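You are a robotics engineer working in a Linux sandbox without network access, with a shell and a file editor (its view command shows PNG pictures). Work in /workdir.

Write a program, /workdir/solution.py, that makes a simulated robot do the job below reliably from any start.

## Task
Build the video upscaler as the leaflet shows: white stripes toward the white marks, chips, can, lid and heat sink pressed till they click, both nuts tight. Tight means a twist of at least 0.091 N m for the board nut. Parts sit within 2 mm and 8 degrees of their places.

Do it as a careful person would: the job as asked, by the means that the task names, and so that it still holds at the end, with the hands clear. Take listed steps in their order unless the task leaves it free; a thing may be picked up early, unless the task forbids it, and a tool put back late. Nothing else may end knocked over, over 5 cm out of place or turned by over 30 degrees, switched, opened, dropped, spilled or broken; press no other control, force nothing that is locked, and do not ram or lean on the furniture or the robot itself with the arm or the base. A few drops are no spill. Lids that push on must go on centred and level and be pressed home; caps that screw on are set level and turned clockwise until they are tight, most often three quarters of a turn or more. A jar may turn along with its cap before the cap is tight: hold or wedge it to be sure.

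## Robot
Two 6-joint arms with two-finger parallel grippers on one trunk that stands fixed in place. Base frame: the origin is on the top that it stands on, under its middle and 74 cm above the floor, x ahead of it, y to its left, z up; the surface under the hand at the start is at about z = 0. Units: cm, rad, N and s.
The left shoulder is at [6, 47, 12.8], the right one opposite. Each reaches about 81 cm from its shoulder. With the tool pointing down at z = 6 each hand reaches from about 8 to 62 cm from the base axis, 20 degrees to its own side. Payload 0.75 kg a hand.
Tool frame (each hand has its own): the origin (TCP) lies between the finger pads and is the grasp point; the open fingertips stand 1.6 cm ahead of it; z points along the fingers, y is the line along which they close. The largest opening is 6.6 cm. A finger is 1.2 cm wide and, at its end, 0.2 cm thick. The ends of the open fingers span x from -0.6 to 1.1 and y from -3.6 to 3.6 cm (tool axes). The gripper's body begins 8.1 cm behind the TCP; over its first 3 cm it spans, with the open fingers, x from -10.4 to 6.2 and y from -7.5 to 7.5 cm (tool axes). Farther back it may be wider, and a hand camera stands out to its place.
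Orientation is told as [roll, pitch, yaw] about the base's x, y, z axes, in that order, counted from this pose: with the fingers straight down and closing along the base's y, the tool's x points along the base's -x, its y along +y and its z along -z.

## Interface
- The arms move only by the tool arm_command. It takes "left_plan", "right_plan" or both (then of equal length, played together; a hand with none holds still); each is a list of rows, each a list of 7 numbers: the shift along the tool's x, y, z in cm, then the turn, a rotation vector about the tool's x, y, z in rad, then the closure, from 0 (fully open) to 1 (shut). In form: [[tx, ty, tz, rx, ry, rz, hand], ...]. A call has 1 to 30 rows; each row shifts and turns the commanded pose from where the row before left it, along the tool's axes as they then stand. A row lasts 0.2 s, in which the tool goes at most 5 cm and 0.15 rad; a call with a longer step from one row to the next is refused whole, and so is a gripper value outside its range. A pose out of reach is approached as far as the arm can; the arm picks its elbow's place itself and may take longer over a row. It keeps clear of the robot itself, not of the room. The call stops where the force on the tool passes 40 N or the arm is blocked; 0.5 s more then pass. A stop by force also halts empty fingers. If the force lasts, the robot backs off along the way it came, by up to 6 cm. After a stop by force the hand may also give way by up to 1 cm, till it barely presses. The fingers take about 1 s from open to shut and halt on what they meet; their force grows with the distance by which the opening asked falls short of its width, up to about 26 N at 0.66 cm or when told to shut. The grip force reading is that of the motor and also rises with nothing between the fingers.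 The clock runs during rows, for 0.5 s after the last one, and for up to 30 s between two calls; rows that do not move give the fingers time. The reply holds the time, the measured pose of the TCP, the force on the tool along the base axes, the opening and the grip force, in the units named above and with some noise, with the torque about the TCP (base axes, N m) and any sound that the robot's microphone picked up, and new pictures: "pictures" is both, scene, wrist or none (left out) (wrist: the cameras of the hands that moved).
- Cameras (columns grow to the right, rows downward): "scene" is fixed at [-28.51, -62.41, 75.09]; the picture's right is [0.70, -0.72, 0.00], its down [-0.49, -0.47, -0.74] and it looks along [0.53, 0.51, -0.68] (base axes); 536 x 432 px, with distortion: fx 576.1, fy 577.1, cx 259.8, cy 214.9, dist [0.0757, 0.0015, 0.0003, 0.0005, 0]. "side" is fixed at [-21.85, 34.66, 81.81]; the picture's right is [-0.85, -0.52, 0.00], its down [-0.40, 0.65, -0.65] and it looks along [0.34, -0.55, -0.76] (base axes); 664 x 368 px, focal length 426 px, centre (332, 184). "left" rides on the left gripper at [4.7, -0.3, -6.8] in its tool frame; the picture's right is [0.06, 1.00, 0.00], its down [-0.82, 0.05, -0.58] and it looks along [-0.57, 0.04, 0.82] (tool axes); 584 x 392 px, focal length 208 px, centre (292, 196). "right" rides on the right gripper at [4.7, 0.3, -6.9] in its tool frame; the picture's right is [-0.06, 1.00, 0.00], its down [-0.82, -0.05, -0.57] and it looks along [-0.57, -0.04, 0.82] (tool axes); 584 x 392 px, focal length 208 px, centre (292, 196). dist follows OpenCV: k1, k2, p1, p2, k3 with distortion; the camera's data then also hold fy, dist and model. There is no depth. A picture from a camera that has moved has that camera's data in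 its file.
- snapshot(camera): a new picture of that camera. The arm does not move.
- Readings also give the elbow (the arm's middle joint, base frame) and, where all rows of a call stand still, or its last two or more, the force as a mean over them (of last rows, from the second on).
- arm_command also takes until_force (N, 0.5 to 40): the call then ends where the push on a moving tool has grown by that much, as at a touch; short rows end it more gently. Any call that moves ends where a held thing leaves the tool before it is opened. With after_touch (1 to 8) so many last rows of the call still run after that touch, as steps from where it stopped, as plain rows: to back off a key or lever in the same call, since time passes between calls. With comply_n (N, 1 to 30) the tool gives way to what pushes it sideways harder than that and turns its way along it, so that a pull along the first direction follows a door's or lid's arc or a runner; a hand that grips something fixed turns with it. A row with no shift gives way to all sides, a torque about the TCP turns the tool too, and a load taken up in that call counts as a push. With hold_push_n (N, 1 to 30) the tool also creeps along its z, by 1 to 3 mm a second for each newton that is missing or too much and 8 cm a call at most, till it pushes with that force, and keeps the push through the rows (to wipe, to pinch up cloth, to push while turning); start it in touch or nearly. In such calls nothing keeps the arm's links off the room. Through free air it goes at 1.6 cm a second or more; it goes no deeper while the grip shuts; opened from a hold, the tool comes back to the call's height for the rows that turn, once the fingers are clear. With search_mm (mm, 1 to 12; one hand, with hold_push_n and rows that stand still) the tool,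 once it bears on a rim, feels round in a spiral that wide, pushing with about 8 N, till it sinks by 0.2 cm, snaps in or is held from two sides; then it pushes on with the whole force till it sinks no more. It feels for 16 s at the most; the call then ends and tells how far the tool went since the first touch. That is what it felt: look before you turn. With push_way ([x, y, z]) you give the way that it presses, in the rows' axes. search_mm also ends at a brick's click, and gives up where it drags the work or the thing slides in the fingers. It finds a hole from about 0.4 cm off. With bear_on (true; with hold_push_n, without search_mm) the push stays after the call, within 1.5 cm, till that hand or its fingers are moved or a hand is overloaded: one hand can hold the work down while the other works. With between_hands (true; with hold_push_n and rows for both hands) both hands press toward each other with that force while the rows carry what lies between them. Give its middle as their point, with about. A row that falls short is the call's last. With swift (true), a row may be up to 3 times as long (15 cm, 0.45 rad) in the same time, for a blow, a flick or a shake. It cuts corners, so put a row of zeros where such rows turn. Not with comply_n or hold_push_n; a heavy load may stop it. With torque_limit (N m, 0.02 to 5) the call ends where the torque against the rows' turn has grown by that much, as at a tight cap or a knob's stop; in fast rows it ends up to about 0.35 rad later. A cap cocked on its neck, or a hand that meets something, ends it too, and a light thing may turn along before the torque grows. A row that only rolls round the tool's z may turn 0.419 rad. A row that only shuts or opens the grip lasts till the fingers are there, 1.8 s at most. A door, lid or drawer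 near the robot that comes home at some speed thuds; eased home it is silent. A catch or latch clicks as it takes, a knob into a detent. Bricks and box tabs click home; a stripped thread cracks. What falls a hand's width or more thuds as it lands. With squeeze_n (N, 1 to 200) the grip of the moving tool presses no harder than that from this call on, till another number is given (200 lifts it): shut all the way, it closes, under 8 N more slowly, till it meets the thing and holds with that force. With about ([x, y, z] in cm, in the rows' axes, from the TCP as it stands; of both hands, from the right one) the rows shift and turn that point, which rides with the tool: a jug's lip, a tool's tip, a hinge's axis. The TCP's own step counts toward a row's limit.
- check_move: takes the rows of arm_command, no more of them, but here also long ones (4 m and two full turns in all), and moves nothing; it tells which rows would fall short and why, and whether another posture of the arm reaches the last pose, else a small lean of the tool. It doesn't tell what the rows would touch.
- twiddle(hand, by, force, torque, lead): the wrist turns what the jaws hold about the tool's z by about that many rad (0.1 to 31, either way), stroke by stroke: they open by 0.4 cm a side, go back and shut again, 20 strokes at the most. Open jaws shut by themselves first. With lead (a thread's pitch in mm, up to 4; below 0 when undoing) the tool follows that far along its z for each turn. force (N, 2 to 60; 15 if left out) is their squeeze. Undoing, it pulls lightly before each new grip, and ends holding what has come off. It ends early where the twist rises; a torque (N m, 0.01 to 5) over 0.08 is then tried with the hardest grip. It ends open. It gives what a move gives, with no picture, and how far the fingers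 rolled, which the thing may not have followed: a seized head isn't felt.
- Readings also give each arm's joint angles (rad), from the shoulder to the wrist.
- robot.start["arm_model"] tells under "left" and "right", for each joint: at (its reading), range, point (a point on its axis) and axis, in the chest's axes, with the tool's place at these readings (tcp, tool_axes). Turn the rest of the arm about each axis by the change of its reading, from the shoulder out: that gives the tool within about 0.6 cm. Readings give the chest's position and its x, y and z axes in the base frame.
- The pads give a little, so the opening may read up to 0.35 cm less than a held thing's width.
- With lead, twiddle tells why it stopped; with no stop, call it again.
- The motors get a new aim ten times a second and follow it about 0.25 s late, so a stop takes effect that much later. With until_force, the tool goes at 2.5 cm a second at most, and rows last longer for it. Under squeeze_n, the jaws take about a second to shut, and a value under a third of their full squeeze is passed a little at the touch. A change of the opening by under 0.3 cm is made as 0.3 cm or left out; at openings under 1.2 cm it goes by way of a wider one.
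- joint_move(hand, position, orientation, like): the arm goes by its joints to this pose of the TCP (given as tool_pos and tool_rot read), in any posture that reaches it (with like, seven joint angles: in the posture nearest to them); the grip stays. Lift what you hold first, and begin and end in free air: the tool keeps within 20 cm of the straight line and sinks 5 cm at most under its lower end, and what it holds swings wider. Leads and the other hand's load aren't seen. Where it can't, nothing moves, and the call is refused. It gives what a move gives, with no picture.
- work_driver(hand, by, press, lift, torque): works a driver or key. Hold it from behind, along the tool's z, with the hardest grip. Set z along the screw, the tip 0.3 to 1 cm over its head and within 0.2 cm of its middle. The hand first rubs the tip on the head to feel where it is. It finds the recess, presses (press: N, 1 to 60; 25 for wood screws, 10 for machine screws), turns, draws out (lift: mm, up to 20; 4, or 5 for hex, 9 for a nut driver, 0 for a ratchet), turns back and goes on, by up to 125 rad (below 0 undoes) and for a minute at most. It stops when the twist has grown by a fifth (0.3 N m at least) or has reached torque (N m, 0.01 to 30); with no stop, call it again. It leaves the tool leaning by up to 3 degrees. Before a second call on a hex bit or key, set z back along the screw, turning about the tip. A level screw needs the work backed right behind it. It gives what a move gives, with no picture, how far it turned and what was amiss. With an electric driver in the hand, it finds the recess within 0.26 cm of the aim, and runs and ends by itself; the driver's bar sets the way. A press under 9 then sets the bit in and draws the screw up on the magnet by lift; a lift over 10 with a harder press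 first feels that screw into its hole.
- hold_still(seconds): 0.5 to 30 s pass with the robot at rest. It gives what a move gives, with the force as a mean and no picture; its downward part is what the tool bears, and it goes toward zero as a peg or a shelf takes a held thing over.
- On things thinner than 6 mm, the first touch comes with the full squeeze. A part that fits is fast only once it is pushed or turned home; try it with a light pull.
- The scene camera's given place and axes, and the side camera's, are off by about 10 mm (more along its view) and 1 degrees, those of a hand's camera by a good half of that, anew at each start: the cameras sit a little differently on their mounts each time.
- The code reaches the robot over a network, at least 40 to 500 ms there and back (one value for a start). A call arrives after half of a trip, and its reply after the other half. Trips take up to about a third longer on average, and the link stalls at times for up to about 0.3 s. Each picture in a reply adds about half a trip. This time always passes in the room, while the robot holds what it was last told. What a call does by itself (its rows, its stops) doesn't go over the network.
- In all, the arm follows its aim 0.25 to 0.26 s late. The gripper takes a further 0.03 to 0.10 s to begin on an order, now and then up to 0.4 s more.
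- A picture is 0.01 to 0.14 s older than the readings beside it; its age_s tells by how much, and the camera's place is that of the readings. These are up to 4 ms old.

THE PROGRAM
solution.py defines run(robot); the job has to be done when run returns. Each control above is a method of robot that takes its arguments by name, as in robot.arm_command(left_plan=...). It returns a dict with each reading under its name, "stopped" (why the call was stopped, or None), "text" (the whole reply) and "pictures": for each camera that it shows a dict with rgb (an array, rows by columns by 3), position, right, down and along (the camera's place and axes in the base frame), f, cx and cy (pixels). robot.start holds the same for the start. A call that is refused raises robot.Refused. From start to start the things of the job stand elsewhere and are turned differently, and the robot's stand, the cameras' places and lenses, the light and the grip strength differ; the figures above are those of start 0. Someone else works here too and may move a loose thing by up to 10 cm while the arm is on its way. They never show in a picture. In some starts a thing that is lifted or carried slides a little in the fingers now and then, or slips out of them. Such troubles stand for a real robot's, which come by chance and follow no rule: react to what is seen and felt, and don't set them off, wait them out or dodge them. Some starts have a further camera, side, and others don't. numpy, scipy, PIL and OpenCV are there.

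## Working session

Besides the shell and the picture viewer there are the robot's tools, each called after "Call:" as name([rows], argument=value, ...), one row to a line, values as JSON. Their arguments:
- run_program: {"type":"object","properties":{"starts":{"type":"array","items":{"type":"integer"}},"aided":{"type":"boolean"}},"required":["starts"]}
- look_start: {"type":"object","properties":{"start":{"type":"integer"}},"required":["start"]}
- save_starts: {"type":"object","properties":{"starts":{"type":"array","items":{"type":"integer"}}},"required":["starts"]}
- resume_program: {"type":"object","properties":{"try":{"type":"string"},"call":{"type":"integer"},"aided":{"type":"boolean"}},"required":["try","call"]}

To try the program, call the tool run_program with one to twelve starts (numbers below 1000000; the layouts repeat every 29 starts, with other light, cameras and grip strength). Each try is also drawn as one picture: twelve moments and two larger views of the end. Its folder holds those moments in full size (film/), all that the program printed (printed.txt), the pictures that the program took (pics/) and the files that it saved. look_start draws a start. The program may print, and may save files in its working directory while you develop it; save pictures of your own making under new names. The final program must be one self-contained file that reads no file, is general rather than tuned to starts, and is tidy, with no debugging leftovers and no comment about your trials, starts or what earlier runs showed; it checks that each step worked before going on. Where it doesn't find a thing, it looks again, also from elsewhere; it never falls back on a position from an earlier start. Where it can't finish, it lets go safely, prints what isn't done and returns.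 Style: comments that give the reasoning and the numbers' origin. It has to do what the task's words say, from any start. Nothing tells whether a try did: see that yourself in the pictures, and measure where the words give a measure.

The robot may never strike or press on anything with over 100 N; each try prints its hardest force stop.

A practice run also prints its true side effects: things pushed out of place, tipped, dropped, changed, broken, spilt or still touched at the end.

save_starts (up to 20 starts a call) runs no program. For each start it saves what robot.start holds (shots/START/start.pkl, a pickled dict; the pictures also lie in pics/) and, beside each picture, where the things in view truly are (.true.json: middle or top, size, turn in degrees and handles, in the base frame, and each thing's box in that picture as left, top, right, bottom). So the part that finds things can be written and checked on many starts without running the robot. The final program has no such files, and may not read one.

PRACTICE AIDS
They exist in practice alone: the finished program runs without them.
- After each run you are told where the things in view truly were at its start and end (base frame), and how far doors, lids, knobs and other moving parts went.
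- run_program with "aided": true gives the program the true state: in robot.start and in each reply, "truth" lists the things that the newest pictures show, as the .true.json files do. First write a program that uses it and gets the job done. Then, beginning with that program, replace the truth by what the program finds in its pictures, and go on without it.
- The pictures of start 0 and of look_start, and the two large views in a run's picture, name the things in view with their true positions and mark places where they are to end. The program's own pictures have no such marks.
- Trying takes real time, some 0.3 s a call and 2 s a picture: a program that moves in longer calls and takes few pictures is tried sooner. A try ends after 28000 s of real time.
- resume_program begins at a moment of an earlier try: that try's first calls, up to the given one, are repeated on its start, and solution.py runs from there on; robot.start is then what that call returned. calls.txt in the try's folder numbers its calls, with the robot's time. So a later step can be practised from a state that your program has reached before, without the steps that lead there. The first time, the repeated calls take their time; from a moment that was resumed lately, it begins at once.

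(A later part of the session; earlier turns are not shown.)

```bash
cd /workdir; ls runs/050_start276 runs/050_start276/pics | head -30; ls runs/050_start276/pics | wc -l; cat src/e_job.py
```

```text
runs/050_start276:
calls.txt
film
film.png
pics
printed.txt
solution.py

runs/050_start276/pics:
000_left.json
000_left.png
000_right.json
000_right.png
000_scene.json
000_scene.png
000_side.json
000_side.png
005_right.json
005_right.png
008_right.json
008_right.png
011_right.json
011_right.png
013_right.json
013_right.png
016_right.json
016_right.png
019_right.json
019_right.png
021_right.json
114
# ----------------------------------------------------------------------------------------- job
@dataclass
class Step:
    """A part's place: its top's middle in the board's frame when it is home (cm)."""
    kind: Kind
    place: tuple
    rim: float  # how much higher it stands where it has missed its seat and rests on top
    entered: float  # below this height it has found its seat

    @property
    def seat(self):
        return level(*self.place)


# In the leaflet's order. The places are measured in pictures of the board, the heights felt with
# the fingers. A part that has entered rests on its detent, 0.14 cm above home; a nut stands on
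# its stud until it is turned.
STEPS = [Step(LONG_CHIP, (-5.0, 4.0, 0.8), 0.44, 0.33),
         Step(FRAME_CHIP, (-6.2, 0.0, 0.8), 0.44, 0.33),
         Step(FRAME_CHIP, (-6.2, -4.0, 0.8), 0.44, 0.33),
         Step(CAN, (-0.4, -4.2, 1.0), 0.32, 0.24),
         Step(LID, (-0.2, -0.2, 0.8), 0.74, 0.4),
         Step(SINK, (1.4, 4.2, 2.6), 1.51, 0.5),
         Step(OUTPUT, (6.8, 0.0, 2.3), 0.73, 0.2),
         Step(NUT, (6.8, 4.4, 2.16), 0.61, 0.72),
         Step(NUT, (6.8, -4.4, 2.16), 0.61, 0.72)]
TRAY_FLOOR = 0.4  # cm above the bench
CLEAR = 4.7  # cm above the bench; the fitted heat sink, the tallest thing, ends at 4.0
SPARE = 1.6  # cm by which the fingers open wider than a part
# How far a fit may go in each part of the twist.
FLAT = [0.3, 0.3, 0, 0, 0, 0.1]  # a part that lies on a known floor
ON_BENCH = [0.5, 0.5, 0.05, 0.003, 0.003, 0.05]  # the board is known to lie level
IN_HAND = [0.3, 0.05, 0, 0, 0, 0.003]  # between the fingers, it is free only along them
SLIDING = [0, 0, 0.3, 0, 0, 0]  # once carried, it can only have slid down
AHEAD = np.pi / 2  # the hand's yaw with its camera toward the right shoulder
STROKE = 2.4  # rad; the wrist has room for half of it either way at both studs
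PITCH = 0.1  # cm; a nut sinks 0.6 cm in six turns
TIGHT = 0.091  # N m, from the task
SPARE_PLACE = (31, -38)  # where a stray part is laid down: beyond the tray, beside the leaflet
# Places to look from. Each set covers the bench between the trunk, the leaflet and the shoulder.
SIGHTS = [(17, 2), (14, -7), (13, -15), (13, -22), (13, -29), (24, -35)]
MORE_SIGHTS = [(20, -28), (12, -26), (5, -24), (5, -17), (12, -18), (20, -19), (18, -9), (16, 7)]


def over(part, height, back=0.0):
    """The hand over a part with its fingertips at that height, and drawn back along the part."""
    return part @ hand_at(-back, 0, height, np.pi)


def way_over(tool, target, clear):
    """Poses that lead up, across and down, the fingertips at least `clear` above the bench."""
    far = apart(target, tool) > 1
    start, end = (shifted(p, (0, 0, max(0, far * (clear + TIP) - p[2, 3]))) for p in (tool, target))
    # The arm holds back within 15 cm of the trunk's axis, so the way bends round it.
    radii = np.minimum([np.linalg.norm(p[:2, 3]) for p in (start, end)], 15)
    way = []
    for share in np.linspace(0, 1, int(apart(end, start) / 2.5) + 2):
        point = moved(start, gap_between(end, start) * share)
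        point[:2, 3] *= max(1, np.interp(share, (0, 1), radii) / np.linalg.norm(point[:2, 3]))
        way.append(point)
    return way + [target]


def in_the_open(part):
    """Not on the leaflet, whose drawings look like the parts, nor at or behind the trunk."""
    x, y = part[:2, 3]
    return (x < 25 or y < -26) and x > -3 and np.hypot(x, y) > 9


def field_end(mount, height):
    """How far out on its own side the camera sees, with 15 px to spare, below the fingertips."""
    ray = mount[:3, :3] @ (0, 15 - LENS[2], LENS[0])
    return mount[0, 3] + ray[0] / ray[2] * (TIP + height - mount[2, 3])


def cross_sights(views, poses):
    """A part has been placed in two views at a guessed height. Returns the shift that takes the
    second pose to where the two lines of sight meet."""
    rays = [p[:3, 3] - v.camera[:3, 3] for v, p in zip(views, poses)]
    first, second = (ray / ray[2] for ray in rays)
    parting = first - second
    return second * (parting @ (poses[1] - poses[0])[:3, 3]) / (parting @ parting)


def recognise(kind, view, guess, half):
    """The likeness and exact pose of a part close to a guess, its stripe at either end."""
    turns = np.arange(-0.25, 0.26, 0.05) if kind.symmetry else np.zeros(1)
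    if kind.symmetry == 1:
        turns = np.r_[turns, turns + np.pi]
    likeness, part = search_part(kind, view, guess[:3, 3], half, yaw_of(guess) + turns, 0.05)[0]
    part, contrast = fit_part(kind, view, part, FLAT)
    print(' recog %.2f %.0f %.2f'%(likeness,contrast,fit_part.ex),part[:3,3],round(np.degrees(yaw_of(part)),1)) #DBG
    return likeness * kind.is_marked(contrast), part


def crowding(views, grasp, gap):
    """How many points of the fingers' backs, at a pose and opening, all views show against black.

    The black parts are those that a finger could tip over: the heat sink, and chips on their foam.
    """
    # The backs slope outward by 0.44; 0.3 cm allow for the tips' thickness and the hand's sway.
    points = carry(grasp, [(x, side * (gap / 2 + 0.3 + 0.44 * up), TIP - up) for side in (-1, 1)
                           for up in np.arange(0, 2.3, 0.2) for x in np.arange(-0.5, 1.5, 0.2)])
    points = points[None, points[:, 2] < TRAY_FLOOR + SINK.tall]
    black = other = np.zeros(points.shape[:2], bool)
    for view in views:
        top, seen = top_view(view, points)
        # These parts are about a fifth as bright as the tray, and shadows about half.
        dark = top.max(axis=2) < np.median(view.rgb.max(axis=2)[view.hidden == 0]) / 3
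        black, other = black | seen & dark, other | seen & ~dark
    return np.sum(black & ~other)


def surely_borne(twists):
    """The mean of the two highest readings, which a single false one cannot carry."""
    return np.mean(sorted([0, 0, *twists])[-2:])


class Builder:
    def __init__(self, robot):
        self.robot, self.arm = robot, Arm(robot, "right")
        # The last two come from a fit that breaks down on a picture.
        self.faults = (Trouble, robot.Refused, ValueError, cv2.error)
        self.board = None
        self.slid = np.zeros(3)  # how far the board has been slid
        self.done = []
        self.scans = []  # the bench as it was before the present part was taken
        self.taken = None  # where they show that part; None as long as it lies ready
        self.close_views = []  # of that part and what lies around it
        self.held = None  # the kind of part in the fingers
        self.grasp = None  # where the hand can lay that part down again
        self.seated = False  # the present part may be in its seat
        self.perch = None  # how far above home it was felt, if it rests on top of its seat
        self.fetches = 0  # how often the fingers have groped for it
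        self.homes = []  # the heights read at the parts that have clicked home
        self.idle = [0.03] * 3  # the wrist's friction, N m; read anew whenever a nut runs free

    def go(self, target, clear=CLEAR):
        # Friction leaves the hand up to 1 cm off; with more, it goes again from a fresh aim.
        for slack in (1.1, 2.5):
            if self.arm.travel(*way_over(self.arm.tool, target, clear), slack=slack):
                return
            if self.arm.reply["stopped"]:
                raise Trouble(self.arm.reply["stopped"])
        raise Trouble("the hand does not get where it should")

    # ---- the board

    def make_room(self):
        """Takes the left hand away where it starts over the work, and the right one there."""
        left = Arm(self.robot, "left")
        if left.tool[1, 3] < 30:
            left.play(left.rows(left.chain.forward(left.q + [0, -0.3, 0.2, 0, 0, 0])))
            left.travel(hand_at(26, 42, 26, 0))
        self.go(hand_at(18, -25, 18, AHEAD))
        self.arm.reset_aim()

    def find_board(self):
        """Looks for the board from one place after another. A false pose matches few pads."""
        for x, y in ((17, 1), (17, 7), (17, -6), (21, 3), (12, 7), (15, -12)):
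            self.go(hand_at(x, y, 13, AHEAD))
            view = self.arm.look()
            board, pads, pixels = search_board(view.rgb, view.camera, (x, y), 12)
            print('find_board',len(pads),to_twist(board)) #DBG
            if len(pads) >= 14:
                self.board = level(*board[:2, 3], BOARD_TOP, yaw_of(board))
                return view, board, pads, pixels
        raise Trouble("the board is not to be seen")

    def survey(self):
        """Finds the board and, with its pads as marks, how the arm and its camera really stand."""
        arm = self.arm
        arm.offsets, arm.mount, arm.closure = np.zeros(6), MOUNT, 0.0
        view, board, pads, pixels = self.find_board()
        sights, pictures = [(arm.q, pads, pixels)], [view.rgb]
        x, y = max(board[0, 3], 16), min(board[1, 3], 4)  # clear of the trunk and within reach
        # Different heights, turns and leans tell the joints' offsets from the camera's.
        for dx, dy, z, yaw, lean in ((0, 0, 7, 0, 0), (-2, -4, 6, 0.5, 0.25),
                                     (4, -4, 7, -0.5, -0.25), (4, -8, 12, 0, 0.35),
                                     (-2, -9, 6, -0.3, 0), (3, -1, 9, 0.7, -0.3)):
            arm.travel(hand_at(x + dx, y + dy, z, AHEAD + yaw, lean))
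            view = arm.look()
            pictures.append(view.rgb)
            _, pads, pixels = fit_board(view.rgb, view.camera, board, [1, 1, 1, 0.05, 0.05, 0.05])
            if len(pads) < 20:
                _, pads, pixels = search_board(view.rgb, view.camera, board[:2, 3], 3)
            if len(pads) >= 14:
                sights.append((arm.q, pads, pixels))
            board, miss = calibrate(arm, sights, board)
        found = square_fingers(arm, pictures)
        print('survey',len(sights),round(miss,2),round(found,2),arm.offsets,to_twist(inverse(MOUNT)@arm.mount),to_twist(board)) #DBG
        # A sound fit misses by about 0.2 px and finds two thirds of the fingers' outline.
        if len(sights) < 5 or miss > 0.5 or found < 0.3:
            raise Trouble("the pictures of the board do not agree")
        self.board = board

    def approach(self, where, clear=CLEAR):
        """Goes to a pose in the board's frame and measures the board from there.

        What the readings are off by in this posture then cancels. Returns the view.
        """
        # Once fitted, the output board hides the pads around it, so the middle ones must serve.
        sight = over(level(0, where[1, 3] / 2, 0), 4.5) if len(self.done) > 6 else where
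        for _ in range(3):
            flat = level(*self.board[:2, 3], BOARD_TOP, yaw_of(self.board))
            self.go(flat @ sight, clear)
            view = self.arm.look()
            board, pads, _ = fit_board(view.rgb, view.camera, flat, ON_BENCH)
            print('  board',len(pads),to_twist(inverse(flat)@board)) #DBG
            if len(pads) >= 7:
                self.board = board
                if sight is not where:
                    self.go(board @ where, clear)
                    view = self.arm.look()
                return view
            self.find_board()  # it has been moved
            if apart(self.board, flat) > 2 and self.cramped(np.zeros(3)) > 2.2:
                raise Trouble("the board has been moved out of easy reach")
        raise Trouble("the board is not to be seen from close by")

    def scan(self, places, height=13):
        """Views from above some places, with the fingers wide open so that they hide little."""
        self.arm.closure, views = 0.0, []
        for x, y in places:
            self.go(hand_at(x, y, height, AHEAD))
            views.append(self.arm.look())
        return views

    def cramped(self, shifts):
        """By how many cm the seats left would be out of easy reach, were the board shifted."""
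        seats = carry(self.board, [step.place for step in STEPS[len(self.done):]])
        seats = (seats + shifts[..., None, :])[..., :2]
        # Beyond 55 cm from the shoulder the elbow is nearly straight; the gripper needs 9 cm
        # from the trunk's axis, and 3.5 more allow for the joints' offsets.
        far = np.linalg.norm(seats - self.arm.chain.points[0, :2], axis=-1).max(axis=-1) - 55
        near = 12.5 - np.linalg.norm(seats, axis=-1).min(axis=-1)
        return np.maximum(far, 0) + np.maximum(near, 0)

    def covered(self, views, shifts):
        """How many square cm of other things the board would run into, were it shifted."""
        middle, yaw, step = self.board[:2, 3], yaw_of(self.board), 0.5
        grid = bench_grid(middle, 24, 0, step)
        # The board's base is 19.6 by 13.6 cm; it is given 0.7 cm more all round.
        free = bare_bench(views, grid) | (draw([(slab(10.6, 7.6), 1)], 24, step, yaw) > 0)
        cells = correlate([np.float32(~free)], [draw([(slab(10.5, 7.5), 1)], 14, step, yaw)])
        i, j = (np.clip(np.round(shifts[..., k] / step).astype(int), -20, 20) + 20 for k in (0, 1))
        return cells[j, i] * step ** 2

    def bring_board_near(self):
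        """Where seats are out of easy reach, slides the board as little as will do.

        The limits of easy reach leave 2.2 cm in hand, so a board once slid is not slid for less.
        """
        shifts = bench_grid((0, 0), 10, 0, 0.5).reshape(-1, 3)
        for _ in range(2):
            if self.cramped(np.zeros(3)) < (2.2 if self.slid.any() else 1.2):
                return
            views = self.scan(SIGHTS[2::-1])
            cost = (self.cramped(shifts) + 0.1 * np.linalg.norm(shifts, axis=1)
                    + 0.2 * self.covered(views, shifts))
            shift = shifts[cost.argmin()]
            print('cramped',self.cramped(np.zeros(3)),self.cramped(shift),self.covered(views,shift),shift) #DBG
            if np.linalg.norm(shift) < 1:
                return
            self.slide_board(shift)

    def slide_board(self, shift):
        """Slides the board by the header, or by the jack block once that stands over it."""
        arm = self.arm
        width, top = (OUTPUT.width, 2.3) if len(self.done) > 6 else (2.6, 0.8)
        handle = level(6.8, 0, top)
        arm.closure = 1 - (width + SPARE) / OPENING
        self.approach(over(handle, 2.0))
        before, grasp = self.board, over(self.board @ handle, -0.45)
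        arm.travel(shifted(grasp, (0, 0, 1.5)), pace=1)
        arm.descend(grasp, 0, 0.6)
        arm.grip(0)
        print('slide gap',arm.gap) #DBG
        if abs(arm.gap - width) < 0.4:
            goal = shifted(arm.tool, shift)
< truncated lines 313-433 >
...other has.
        spots = [(weight * (1 if apart(spot, self.taken) > 2 else 0.2), spot)
                 for weight, spot in find_changes(before, self.scans, grid) if in_the_open(spot)]
        print(' changes',' | '.join('%.0f %s %d'%(s,P[:3,3].round(1),np.degrees(yaw_of(P))) for s,P in sorted(spots,key=lambda s:-s[0])[:4])) #DBG
        return max(spots + [(2, self.taken)], key=lambda s: s[0])[1]

    def fetch(self, kind, spot):
        """Takes up a stray part however it lies: the jaws shut ever lower till they have it."""
        arm = self.arm
        self.fetches += 1
        if self.fetches > 3:  # more groping would only disturb the things around it
            raise Trouble("the stray %s cannot be put right" % kind.name)
        yaw = yaw_of(spot) + np.pi / 2 * (kind.width > kind.length)
        # The gripper's long side keeps away from the trunk, and farther out from the leaflet.
        first = -AHEAD - (2.1 if spot[0, 3] < 20 else 1.05)
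        bench = over(level(*spot[:2, 3], 0, first + (yaw - first) % np.pi), 0)
        top = spot[2, 3] + kind.tall + 0.7  # it may lie on other parts
        # Were the jaws to shut all the way on nothing, one of them could sweep things along.
        opening, narrow = max(kind.width, kind.tall) + SPARE + 0.4, kind.width - 0.6
        arm.closure = 1 - opening / OPENING
        self.go(shifted(bench, (0, 0, top + 1.2)))
        height, caught = top, False
        while True:
            borne = arm.descend(bench, height, top) > height + 0.15
            arm.grip(narrow)
            met = arm.gap > narrow + 0.15
            print('  fetch',round(height,2),borne,arm.gap) #DBG
            if borne or height < 0.15 or caught and met:
                break
            caught = met  # only by its top edge, so they go on to the usual depth
            arm.grip(opening)
            height = max(0.1, height - (kind.depth - 0.2 if caught else 0.22))
        if met:
            arm.grip(0)
        sizes = (kind.width, kind.length, kind.tall)
        if not (met and any(-0.35 < arm.gap - size < 0.08 for size in sizes)):
            raise Trouble("the fingers do not get hold of the stray %s" % kind.name)
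        # If they have hold of something fitted, the board comes along and its pads stay put.
        pads = []
        for rise in (0, 1.2):
            arm.rise(rise)
            view = arm.look()
            pads.append(len(fit_board(view.rgb, view.camera, self.board, ON_BENCH)[1]))
        print('  pads',pads) #DBG
        if pads[1] < pads[0] / 2 - 3:
            arm.rise(-1.2)
            raise Trouble("the board comes along with the %s" % kind.name)
        self.held, self.grasp = kind, hand_at(*SPARE_PLACE, 0.1, 0)
        self.go(hand_at(*spot[:2, 3], CLEAR + kind.tall, AHEAD))  # the wrist has no short way round

    def lay_down(self):
        """Sets the held part down gently: where it was taken, or a stray one on the bare bench."""
        arm, kind = self.arm, self.held
        self.go(shifted(self.grasp, (0, 0, kind.tall + 1.2)), CLEAR + kind.tall)
        arm.descend(self.grasp, 0, kind.tall + 1)
        self.held = None
        arm.let_go(arm.gap + SPARE, 3)

    def retrieve(self, kind):
        """Finds a part that has slipped out. Returns its pose once it can be taken properly."""
        before, self.scans = self.scans, self.scan(SIGHTS)
        self.taken, looks = self.find_stray(before), on_any_ground(kind)
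        near = [part for part in self.candidates(looks, self.scans) if apart(part, self.taken) < 3]
        part = self.measure(looks, near[0]) if near else None
        if part is None:
            # It lies askew, on the board or the wrong way round. Laid crosswise on the bare
            # bench, it can be taken whichever way its stripe points.
            self.fetch(kind, self.taken)
            yaw = np.pi if abs(self.arm.gap - kind.width) < 0.35 else -AHEAD
            self.lay_down()
            part = self.measure(looks, level(*SPARE_PLACE, kind.tall, yaw))
        if part is None:
            raise Trouble("the %s does not lie right side up" % kind.name)
        return part

    def locate(self, step):
        """Where a part lies now: ready to be taken, on top of its seat, or wherever it fell."""
        kind, perch = step.kind, self.perch
        self.perch, self.close_views = None, []
        if self.taken is None:
            self.bring_board_near()
            return self.find(kind)
        if perch:
            self.arm.closure = 1 - (kind.width + SPARE) / OPENING
            view = self.approach(over(step.seat, perch + 2.0))
            guess = self.board @ step.seat @ level(0, 0, perch)
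            likeness, part = recognise(on_any_ground(kind), view, guess, 1.0)
            # On its dark socket a chip stands out less than in the tray.
            if likeness > kind.least - 0.15 and guess[:3, 0] @ part[:3, 0] > 0:
                return part
        return self.retrieve(kind)

    def back_off(self):
        """Lays down what the fingers still hold, and gets clear."""
        arm = self.arm
        arm.play(arm.rest(1))
        if self.held and arm.gap > 0.5:
            self.seated = False
            self.lay_down()
            self.taken = None
        else:
            self.held = None
            arm.let_go(arm.gap + SPARE * (arm.closure == 1 and arm.gap > 0.5), 3)
        arm.reset_aim()
        self.go(hand_at(*SIGHTS[1], 13, AHEAD))

    # ---- fitting

    def insert(self, step, grip):
        """Carries a part to its seat and lowers it till it has entered.

        If it lands on the rim, it is measured and lowered again, then a little to each side.
        """
        arm, kind = self.arm, step.kind
        # A lid that is let go after a push can latch before it is down, so it gets none here.
        end = step.entered - 0.06 if kind is LID else -0.1
        for dx, dy in ((0, 0), (0, 0), (0, 0.06), (0, -0.06), (0.08, 0), (-0.08, 0)):
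            hover = step.seat @ level(0, 0, step.rim + 1.5) @ inverse(grip)
            view = self.approach(hover, CLEAR + kind.tall - kind.depth)
            self.check_grip(kind)
            before=grip #DBG
            grip = inverse(arm.tool) @ fit_part(kind, view, arm.tool @ grip, SLIDING)[0]
            print('  in hand',to_twist(inverse(before)@grip)[2:3],round(fit_part.ex,2),arm.gap,'SLID'*int(abs((before-grip)[2,3])>.07)) #DBG
            goal = self.board @ step.seat @ level(dx, dy, 0) @ inverse(grip)
            self.seated = True  # should it slip out from here on
            height = arm.descend(goal, end, step.rim + 0.15)
            self.check_grip(kind)
            if height < step.entered:
                self.held = None
                return
            arm.rise(0.8)
        raise Trouble("the %s does not enter its seat" % kind.name)

    def feel(self, step):
        """Rests the shut fingertips on a part in its seat. Returns how far above home it is."""
        arm = self.arm
        self.approach(over(step.seat, 2.0))
        arm.grip(0)
        home = over(self.board @ step.seat, 0)
        arm.travel(shifted(home, (0, 0, 1.5)), pace=0.5)
        height = arm.descend(home, -0.35, step.entered + 0.3) - np.mean(self.homes or [0])
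        print('  feel',round(height,2)) #DBG
        # An empty seat lies lower: the highest, a nut's bare stud, by 0.26 cm.
        if not -0.17 < height < step.entered + 0.03:
            self.seated, self.perch = False, height if height > 0 else None
            raise Trouble("the %s is not in its seat" % step.kind.name)
        return height

    def press(self, step, clicked):
        """Presses a part home with the shut fingertips, till it clicks.

        One that has `clicked` on its way in is pressed too: the fingers may have lifted it again.
        """
        arm, clicks = self.arm, self.arm.clicks
        self.feel(step)
        s='' #DBG
        # Push fits take up to 25 N, and the robot stops at 40 N.
        for _ in range(14):
            if arm.clicks > clicks or arm.force[2] > 33 or not arm.push(3):
                break
            s+=' (%d %d %d|%.0f)'%(*np.round(-gap_between(over(self.board@step.seat,0),arm.tool)[:3]*100),arm.force[2]) #DBG
        height = arm.tool[2, 3] - over(self.board @ step.seat, 0)[2, 3]
        print('  press',s[-100:],round(height,2),arm.force,arm.clicks-clicks) #DBG
        if arm.clicks > clicks:
            self.homes.append(height)
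            arm.push(3)  # follows it all the way down
        arm.let_go(0, 2.5)
        # A click may go unheard; a part that lies level with its seat under 33 N is home too.
        if arm.clicks == clicks and not clicked and height - np.mean(self.homes or [0]) > 0.07:
            raise Trouble("the %s does not click" % step.kind.name)

    def stroke(self, end, twists):
        """Turns the held nut till the wrist reads `end`, and notes the twists that it bears.

        A fast turn ends where the torque rises. From there the hand creeps, and the twist is read
        at rest, less the wrist's friction; it is taken a third beyond what is asked.
        """
        arm, creeps = self.arm, 0
        while arm.q[5] < end - 0.1 and creeps < 6 and surely_borne(twists) < 1.35 * TIGHT:
            if creeps == 0 and arm.roll(end - arm.q[5], 0.2, torque_limit=0.07):
                self.idle.append(arm.torque)
                twists.clear()
                break
            arm.roll(0.12, 0.12)
            twists.append(arm.twist() - np.median(self.idle))
            print('  creep',len(self.idle),round(end-arm.q[5],2),round(twists[-1],3),round(np.median(self.idle),3),arm.gap) #DBG
            creeps += 1
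            if creeps > 1 and max(twists[-2:]) < TIGHT / 2:  # the rise was a false one
                break

    def turn_nut(self, step):
        """Screws the held nut down stroke by stroke. Returns the twist that it surely took."""
        arm, twists = self.arm, []
        end, height = arm.q[5] + STROKE / 2, arm.tool[2, 3]
        lowest = over(self.board @ step.seat, -NUT.depth)[2, 3]
        s='' #DBG
        for _ in range(26):  # six turns take 16 strokes
            self.check_grip(NUT)
            self.stroke(end, twists)
            if surely_borne(twists) > 1.2 * TIGHT or len(twists) > 5:
                break
            arm.ease()
            s+=' %.0f|'%arm.force[2] #DBG
            arm.grip(NUT.width + 0.8)
            arm.roll(end - STROKE - arm.q[5], 0.4)
            height = max(lowest, height - PITCH * STROKE / (2 * np.pi))
            s+='%d'%(100*(arm.tool[2,3]-height)) #DBG
            if abs(arm.tool[2, 3] - height) > 0.15:  # the hand follows the nut down
                arm.push(2 * np.sign(arm.tool[2, 3] - height))
            arm.grip(0)
        print('  strokes',s) #DBG
        print('  nut',_,arm.tool[:3,3],round(arm.tool[2,3]-lowest,2)) #DBG
        # Fingertips that rub on the output board, 0.4 cm lower, would add to the twist.
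        return surely_borne(twists) * (arm.tool[2, 3] > lowest - 0.3)

    def feel_and_leave(self, step):
        height = self.feel(step)
        self.arm.let_go(0, 1.5)
        return height

    def retake_nut(self, step, height):
        """Takes hold of a nut on its stud, from just above it."""
        arm = self.arm
        arm.grip(NUT.width + SPARE)
        arm.descend(over(self.board @ step.seat, height - NUT.depth), 0.1, 0.9)
        arm.grip(0)

    def tighten(self, step):
        """Turns the held nut till it is both down on the output board and tight.

        The twist is read to about a twentieth, which is the least margin that will do.
        """
        arm = self.arm
        for margin in (1.2, 1.1, 1.05):
            twist = self.turn_nut(step)
            arm.grip(NUT.width + 1)
            arm.rise(3.5)
            arm.reset_aim()
            height = self.feel_and_leave(step)
            print('  nut height',round(height,2),round(twist,3)) #DBG
            if height < 0.2 and twist > margin * TIGHT:
                return
            self.retake_nut(step, height)
        raise Trouble("the nut is not tight: it took %.3f N m" % twist)

    def fit(self, step):
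        """Does one step of the leaflet, or takes it up where its last try left the part."""
        arm, kind = self.arm, step.kind
        clicks = arm.clicks
        if not self.seated:
            grip = self.pick(kind, self.locate(step))
            clicks = arm.clicks
            self.insert(step, grip)
            if kind is not NUT:
                arm.let_go(kind.width + SPARE, kind.depth + 1.8)
        elif kind is NUT:
            self.retake_nut(step, self.feel_and_leave(step))
        elif kind is OUTPUT:
            self.feel_and_leave(step)
        if kind is NUT:
            self.tighten(step)
        elif kind is not OUTPUT:
            self.press(step, arm.clicks > clicks)

    def persist(self, action, tries):
        """Runs an action till it works; in between, it lays down what it holds."""
        for attempt in range(tries):
            try:
                if attempt:
                    self.back_off()
                return action()
            except self.faults as trouble:
                print("Trouble:", trouble)
                self.arm.look();print('  TRUTH',self.arm.reply['time_s'],[(u['name'][:6],u['centre'],u['yaw'],u['tilt']) for u in self.arm.reply.get('truth',[]) if u['name']==TAG[0] or 'upsc' in u['name']]) #DBG
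        raise Trouble("%d tries have failed" % tries)

    def build(self):
        self.make_room()
        TAG[0]='survey' #DBG
        self.persist(self.survey, 3)
        for step in STEPS:
            TAG[0]=step.kind.name;print('==',step.kind.name,self.arm.reply['time_s']) #DBG
            self.taken, self.seated, self.fetches = None, False, 0
            self.persist(lambda: self.fit(step), 8)
            self.done.append(step)
        TAG[0]='end' #DBG
        if np.linalg.norm(self.slid) > 3:  # nothing may end over 5 cm out of its place
            self.persist(lambda: self.slide_board(-self.slid), 3)
        self.go(hand_at(17, -3, 14, AHEAD));self.arm.grip(OPENING);self.arm.look() #DBG

    def withdraw(self):
        """Leaves the hand empty and well clear of the work."""
        if self.held or self.arm.tool[2, 3] < CLEAR + TIP:
            self.back_off()
        self.go(hand_at(18, -25, 18, AHEAD))


def run(robot):
    np.set_printoptions(precision=3,suppress=True,linewidth=200) #DBG
    builder = Builder(robot)
    for action in (builder.build, builder.withdraw):
        try:
            action()
        except builder.faults as trouble:
            print("Stopped:", trouble)
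        except Exception: import traceback;print(traceback.format_exc()) #DBG
    left = [step.kind.name for step in STEPS[len(builder.done):]]
    print("Not done: " + ", ".join(left) if left else "All parts are fitted.")
    import pickle;pickle.dump((LOG,builder.board,None,builder.arm.offsets,builder.arm.mount),open('log.pkl','wb')) #DBG
    print('END',builder.arm.reply['time_s']) #DBG
```

View /workdir/runs/050_start276/film.png

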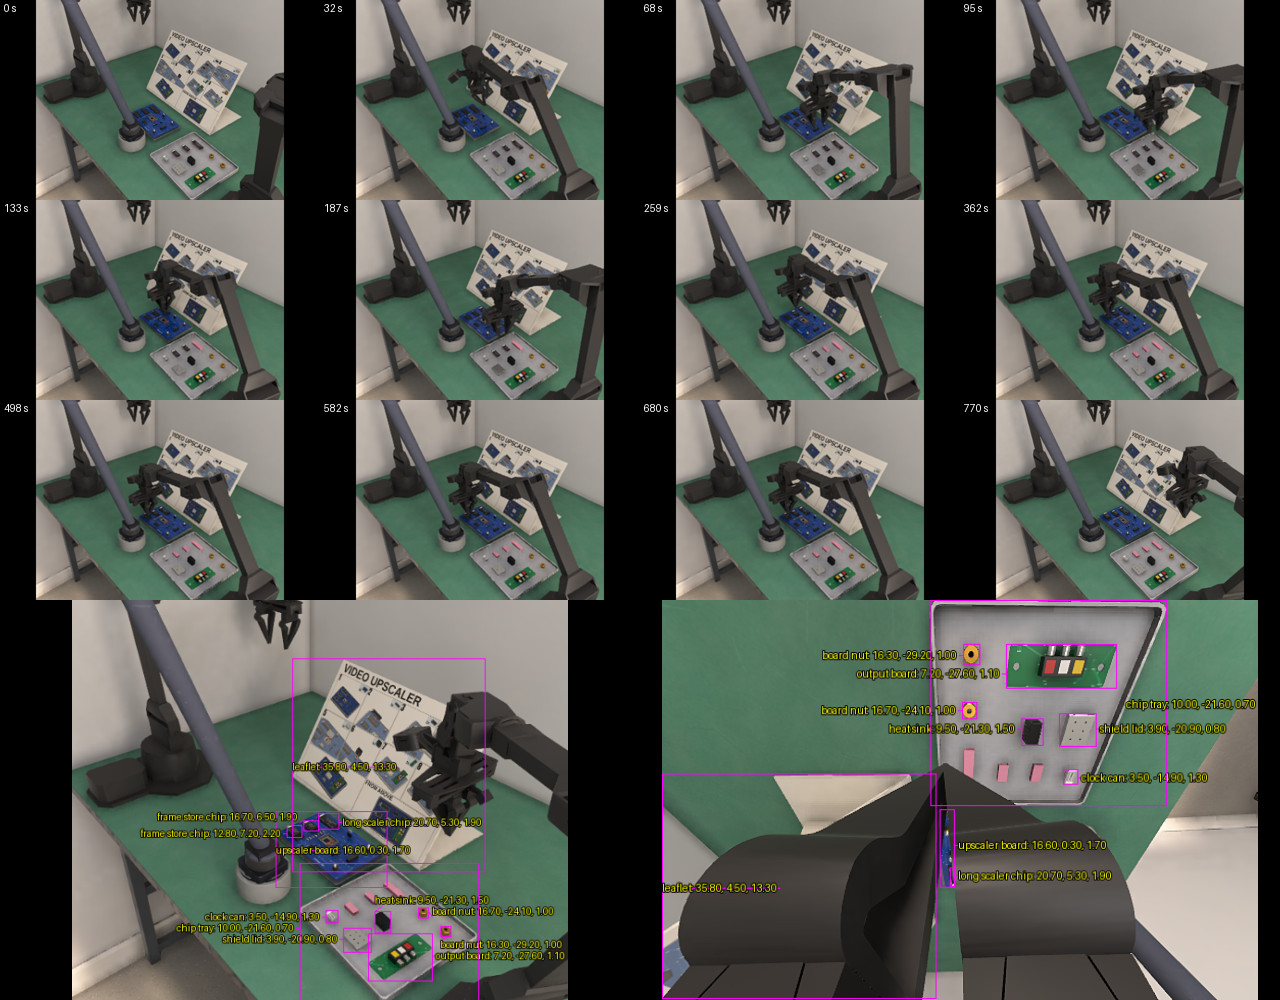

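```bash
cd /workdir; sed -n 305,440p src/e_job.py; ls runs/050_start276/pics | grep png | tr '\n' ' '
```

```text
                        and not self.on_board(part[:3, 3])):
                    # Foam blocks and rims can have a part's outline, but they lack its mark.
                    contrast = fit_part(kind, view, part, FLAT)[1]
                    found.append((likeness + 0.25 * kind.is_marked(contrast), part))
        found.sort(key=lambda f: -f[0])
        print(' cand',kind.name,' | '.join('%.2f %s %d'%(s,P[:2,3].round(1),np.degrees(yaw_of(P))) for s,P in found[:5])) #DBG
        return [part for _, part in found]

    def measure(self, kind, part):
        """Looks closely from two places. Returns the part's pose, or None if it is not there."""
        self.arm.closure = 1 - (kind.width + SPARE) / OPENING
        # The two lines of sight part by enough to tell the part's height, with all of it in view.
        aside = min(3.2, field_end(self.arm.mount, 3.6) - kind.patch[:, 0].max())
        for _ in range(3):
            views, poses = [], []
            for back, height, turn in ((aside, 3.6, 0.5), (0.0, 2.0, 2.0)):
                # The gripper is long: till a part is sure, it does not swing toward the leaflet.
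                yaw = np.clip(yaw_of(level(0, 0, 0, AHEAD) @ part), -turn, turn) - AHEAD
                sight = over(level(*part[:3, 3], yaw), height, back)
                self.go(sight, min(CLEAR, part[2, 3] + height))
                views.append(self.arm.look())
                likeness, part = recognise(kind, views[-1], part, 1.8)
                # The wrist cannot turn far enough for a part that lies the wrong way round.
                if likeness < kind.least - 0.15 or np.cos(yaw_of(part) + AHEAD) < -0.4:
                    return None
                poses.append(part)
            shift = cross_sights(views, poses)
            if abs(shift[2]) < 0.25:
                # The guess, a known floor, is then about as good as the sights: 0.06 cm.
                likeness, part = recognise(kind, views[-1], shifted(part, shift / 2), 0.3)
                self.close_views = views
                return part if likeness > kind.least else None
            # It lies on another floor, or was moved between the looks.
            floors = kind.tall + np.array([0, TRAY_FLOOR, TRAY_FLOOR + kind.stand])
            floor = floors[np.abs(floors - part[2, 3] - shift[2]).argmin()]
            part = shifted(part, shift / shift[2] * (floor - part[2, 3]))
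        return None

    def find(self, kind):
        """Looks for a part in the tray; then from closer by, as sunlight may bleach it; then,
        as it may have been moved, on all the bench."""
        for looks, places, tries in ((kind, [], 2), (kind, MORE_SIGHTS, 4),
                                     (on_any_ground(kind), MORE_SIGHTS, 5)):
            self.scans, tried = self.scan(SIGHTS), []
            for part in self.candidates(looks, self.scans + self.scan(places, 9)):
                if len(tried) < tries and all(apart(part, other) > 1.5 for other in tried):
                    tried.append(part)
                    part = self.measure(looks, part)
                    if part is not None:
                        return part
        raise Trouble("the %s is not to be seen" % kind.name)

    def check_grip(self, kind):
        """The pads give, so the opening reads short; if it is wider, a rim is pinched as well."""
        if not -0.35 < self.arm.gap - kind.width < 0.08:
            self.held = None
            raise Trouble("the %s is not in the fingers" % kind.name)

    def pick(self, kind, part):
        """Takes a part and lifts it. Returns its pose in the tool's frame."""
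        arm = self.arm
        grasp = over(part, -kind.depth)
        # A part that has been moved may lie close to another or to a rim; the jaws then open less.
        roomy = [s for s in (SPARE, 0.9) if not crowding(self.close_views, grasp, kind.width + s)]
        print(' roomy',roomy,[crowding(self.close_views, grasp, kind.width + s) for s in (SPARE,.9,.5)]) #DBG
        for spare in roomy + [0.5]:
            arm.grip(kind.width + spare)
            arm.travel(shifted(grasp, (0, 0, kind.depth + 1)), pace=1)
            if arm.descend(grasp, 0, kind.depth + 0.15) < 0.2:  # else a fingertip has landed
                break
            arm.rise(0.8)
        else:
            raise Trouble("the fingers do not get round the %s" % kind.name)
        arm.grip(0)
        self.check_grip(kind)
        view = arm.look()
        # The fingers have centred and squared it; the picture tells the rest.
        middle = inverse(part) @ arm.tool @ inverse(over(np.eye(4), 0))
        now, _ = fit_part(kind, view, part @ level(0, middle[1, 3], 0, yaw_of(middle)), IN_HAND)
        explained=fit_part.ex #DBG
        grip = inverse(arm.tool) @ now
        print(' pick z %.2f'%part[2,3],'closing',to_twist(inverse(part)@now)[[0,1,5]],'held',to_twist(inverse(part)@grasp@grip),round(explained,2),arm.gap) #DBG
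        self.held = kind
        if not self.on_board(part[:3, 3]):
            self.grasp = part @ inverse(grip)
        if self.taken is None:
            self.taken = part
        arm.rise(1)
        return grip

    # ---- parts that have slipped out or missed their seats

    def find_stray(self, before):
        """Where the bench has changed since an earlier scan, at half a part's height."""
        grid = bench_grid((16, -13), 27, 0.7, 0.15)
        grid[self.on_board(grid), 2] = BOARD_TOP + 0.6
        # The place that the part has left has changed too, and counts only if no other has.
        spots = [(weight * (1 if apart(spot, self.taken) > 2 else 0.2), spot)
                 for weight, spot in find_changes(before, self.scans, grid) if in_the_open(spot)]
        print(' changes',' | '.join('%.0f %s %d'%(s,P[:3,3].round(1),np.degrees(yaw_of(P))) for s,P in sorted(spots,key=lambda s:-s[0])[:4])) #DBG
        return max(spots + [(2, self.taken)], key=lambda s: s[0])[1]

    def fetch(self, kind, spot):
        """Takes up a stray part however it lies: the jaws shut ever lower till they have it."""
        arm = self.arm
        self.fetches += 1
        if self.fetches > 3:  # more groping would only disturb the things around it
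            raise Trouble("the stray %s cannot be put right" % kind.name)
        yaw = yaw_of(spot) + np.pi / 2 * (kind.width > kind.length)
        # The gripper's long side keeps away from the trunk, and farther out from the leaflet.
        first = -AHEAD - (2.1 if spot[0, 3] < 20 else 1.05)
        bench = over(level(*spot[:2, 3], 0, first + (yaw - first) % np.pi), 0)
        top = spot[2, 3] + kind.tall + 0.7  # it may lie on other parts
        # Were the jaws to shut all the way on nothing, one of them could sweep things along.
        opening, narrow = max(kind.width, kind.tall) + SPARE + 0.4, kind.width - 0.6
        arm.closure = 1 - opening / OPENING
        self.go(shifted(bench, (0, 0, top + 1.2)))
        height, caught = top, False
        while True:
            borne = arm.descend(bench, height, top) > height + 0.15
            arm.grip(narrow)
            met = arm.gap > narrow + 0.15
            print('  fetch',round(height,2),borne,arm.gap) #DBG
            if borne or height < 0.15 or caught and met:
                break
            caught = met  # only by its top edge, so they go on to the usual depth
            arm.grip(opening)
            height = max(0.1, height - (kind.depth - 0.2 if caught else 0.22))
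        if met:
            arm.grip(0)
        sizes = (kind.width, kind.length, kind.tall)
        if not (met and any(-0.35 < arm.gap - size < 0.08 for size in sizes)):
            raise Trouble("the fingers do not get hold of the stray %s" % kind.name)
        # If they have hold of something fitted, the board comes along and its pads stay put.
        pads = []
        for rise in (0, 1.2):
000_left.png 000_right.png 000_scene.png 000_side.png 005_right.png 008_right.png 011_right.png 013_right.png 016_right.png 019_right.png 021_right.png 024_right.png 027_right.png 029_right.png 032_right.png 056_right.png 058_right.png 061_right.png 064_right.png 066_right.png 069_right.png 071_right.png 074_right.png 076_right.png 093_right.png 097_right.png 118_right.png 141_right.png 144_right.png 146_right.png 148_right.png 151_right.png 153_right.png 156_right.png 158_right.png 173_right.png 177_right.png 197_right.png 224_right.png 226_right.png 228_right.png 230_right.png 233_right.png 235_right.png 237_right.png 239_right.png 255_right.png 259_right.png 273_right.png 302_right.png 341_right.png 383_right.png 432_right.png 476_right.png 522_right.png 557_right.png 600_right.png 
```

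```bash
cd /workdir; awk 'NR>=195 && NR<=330' runs/050_start276/calls.txt | cut -c1-200
```

```text
195 270.8 s arm_command
196 271.7 s arm_command
197 273.7 s arm_command
198 274.6 s arm_command
199 277.2 s arm_command
200 278.1 s arm_command
201 283.9 s arm_command
202 284.8 s arm_command
203 286.9 s arm_command
204 287.8 s arm_command
205 289.3 s arm_command
206 290.6 s arm_command
207 291.6 s arm_command
208 292.5 s arm_command
209 293.4 s arm_command
210 294.3 s arm_command
211 295.2 s arm_command
212 296.1 s arm_command
213 297.0 s arm_command
214 298.0 s arm_command
215 298.9 s arm_command
216 299.8 s arm_command
217 300.7 s arm_command
218 301.8 s arm_command
219 302.7 s arm_command
220 304.4 s arm_command
221 308.1 s arm_command
222 309.1 s arm_command
223 310.2 s arm_command
224 311.1 s arm_command
225 312.0 s arm_command
226 313.1 s arm_command
227 314.0 s arm_command
228 314.9 s arm_command
229 315.8 s arm_command
230 316.7 s arm_command
231 317.6 s arm_command
232 318.6 s arm_command
233 319.5 s arm_command
234 320.8 s arm_command
235 322.4 s arm_command
236 323.3 s arm_command
237 324.4 s arm_command
238 325.3 s arm_command
239 326.2 s arm_command
240 327.1 s arm_command
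241 328.0 s arm_command
242 328.9 s arm_command
243 329.8 s arm_command
244 330.8 s arm_command
245 331.7 s arm_command
246 332.6 s arm_command
247 333.5 s arm_command
248 334.4 s arm_command
249 335.4 s arm_command
250 336.4 s arm_command
251 337.3 s arm_command
252 338.2 s arm_command
253 339.1 s arm_command
254 340.0 s arm_command
255 340.9 s arm_command
256 341.8 s arm_command
257 342.7 s arm_command
258 344.1 s arm_command
259 345.8 s arm_command
260 346.9 s arm_command
261 348.8 s arm_command
262 350.3 s arm_command
263 351.2 s arm_command
264 352.7 s arm_command
265 354.0 s arm_command
266 354.9 s arm_command
267 355.8 s arm_command
268 356.8 s arm_command
269 357.7 s arm_command
270 358.8 s arm_command
271 359.7 s arm_command
272 360.6 s arm_command
273 361.5 s arm_command
274 362.4 s arm_command
275 363.3 s arm_command
276 364.2 s arm_command
277 365.2 s arm_command
278 366.1 s arm_command
279 367.6 s arm_command
280 369.1 s arm_command
281 370.6 s arm_command
282 372.1 s arm_command
283 373.7 s arm_command
284 375.2 s arm_command
285 376.7 s arm_command
286 378.2 s arm_command
287 379.7 s arm_command
288 381.2 s arm_command
289 382.5 s arm_command
290 386.4 s arm_command
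291 387.3 s arm_command
292 389.5 s arm_command
293 390.4 s arm_command
294 391.7 s arm_command
295 392.6 s arm_command
296 394.9 s arm_command
297 395.8 s joint_move
298 398.4 s arm_command
299 400.9 s arm_command
300 401.8 s arm_command
301 402.9 s arm_command
302 404.0 s arm_command
303 404.9 s arm_command
304 405.8 s arm_command
305 406.7 s arm_command
306 407.6 s arm_command
307 408.5 s arm_command
308 409.4 s arm_command
309 410.3 s arm_command
310 411.2 s arm_command
311 412.2 s arm_command
312 413.1 s arm_command
313 414.0 s arm_command
314 414.9 s arm_command
315 415.8 s arm_command
316 416.7 s arm_command
317 417.7 s arm_command
318 418.6 s arm_command
319 420.1 s arm_command
320 421.6 s arm_command
321 423.2 s arm_command
322 424.8 s arm_command
323 426.3 s arm_command
324 427.8 s arm_command
325 429.3 s arm_command
326 430.8 s arm_command
327 432.3 s arm_command
328 433.6 s arm_command
329 437.8 s arm_command
330 438.7 s arm_command
```

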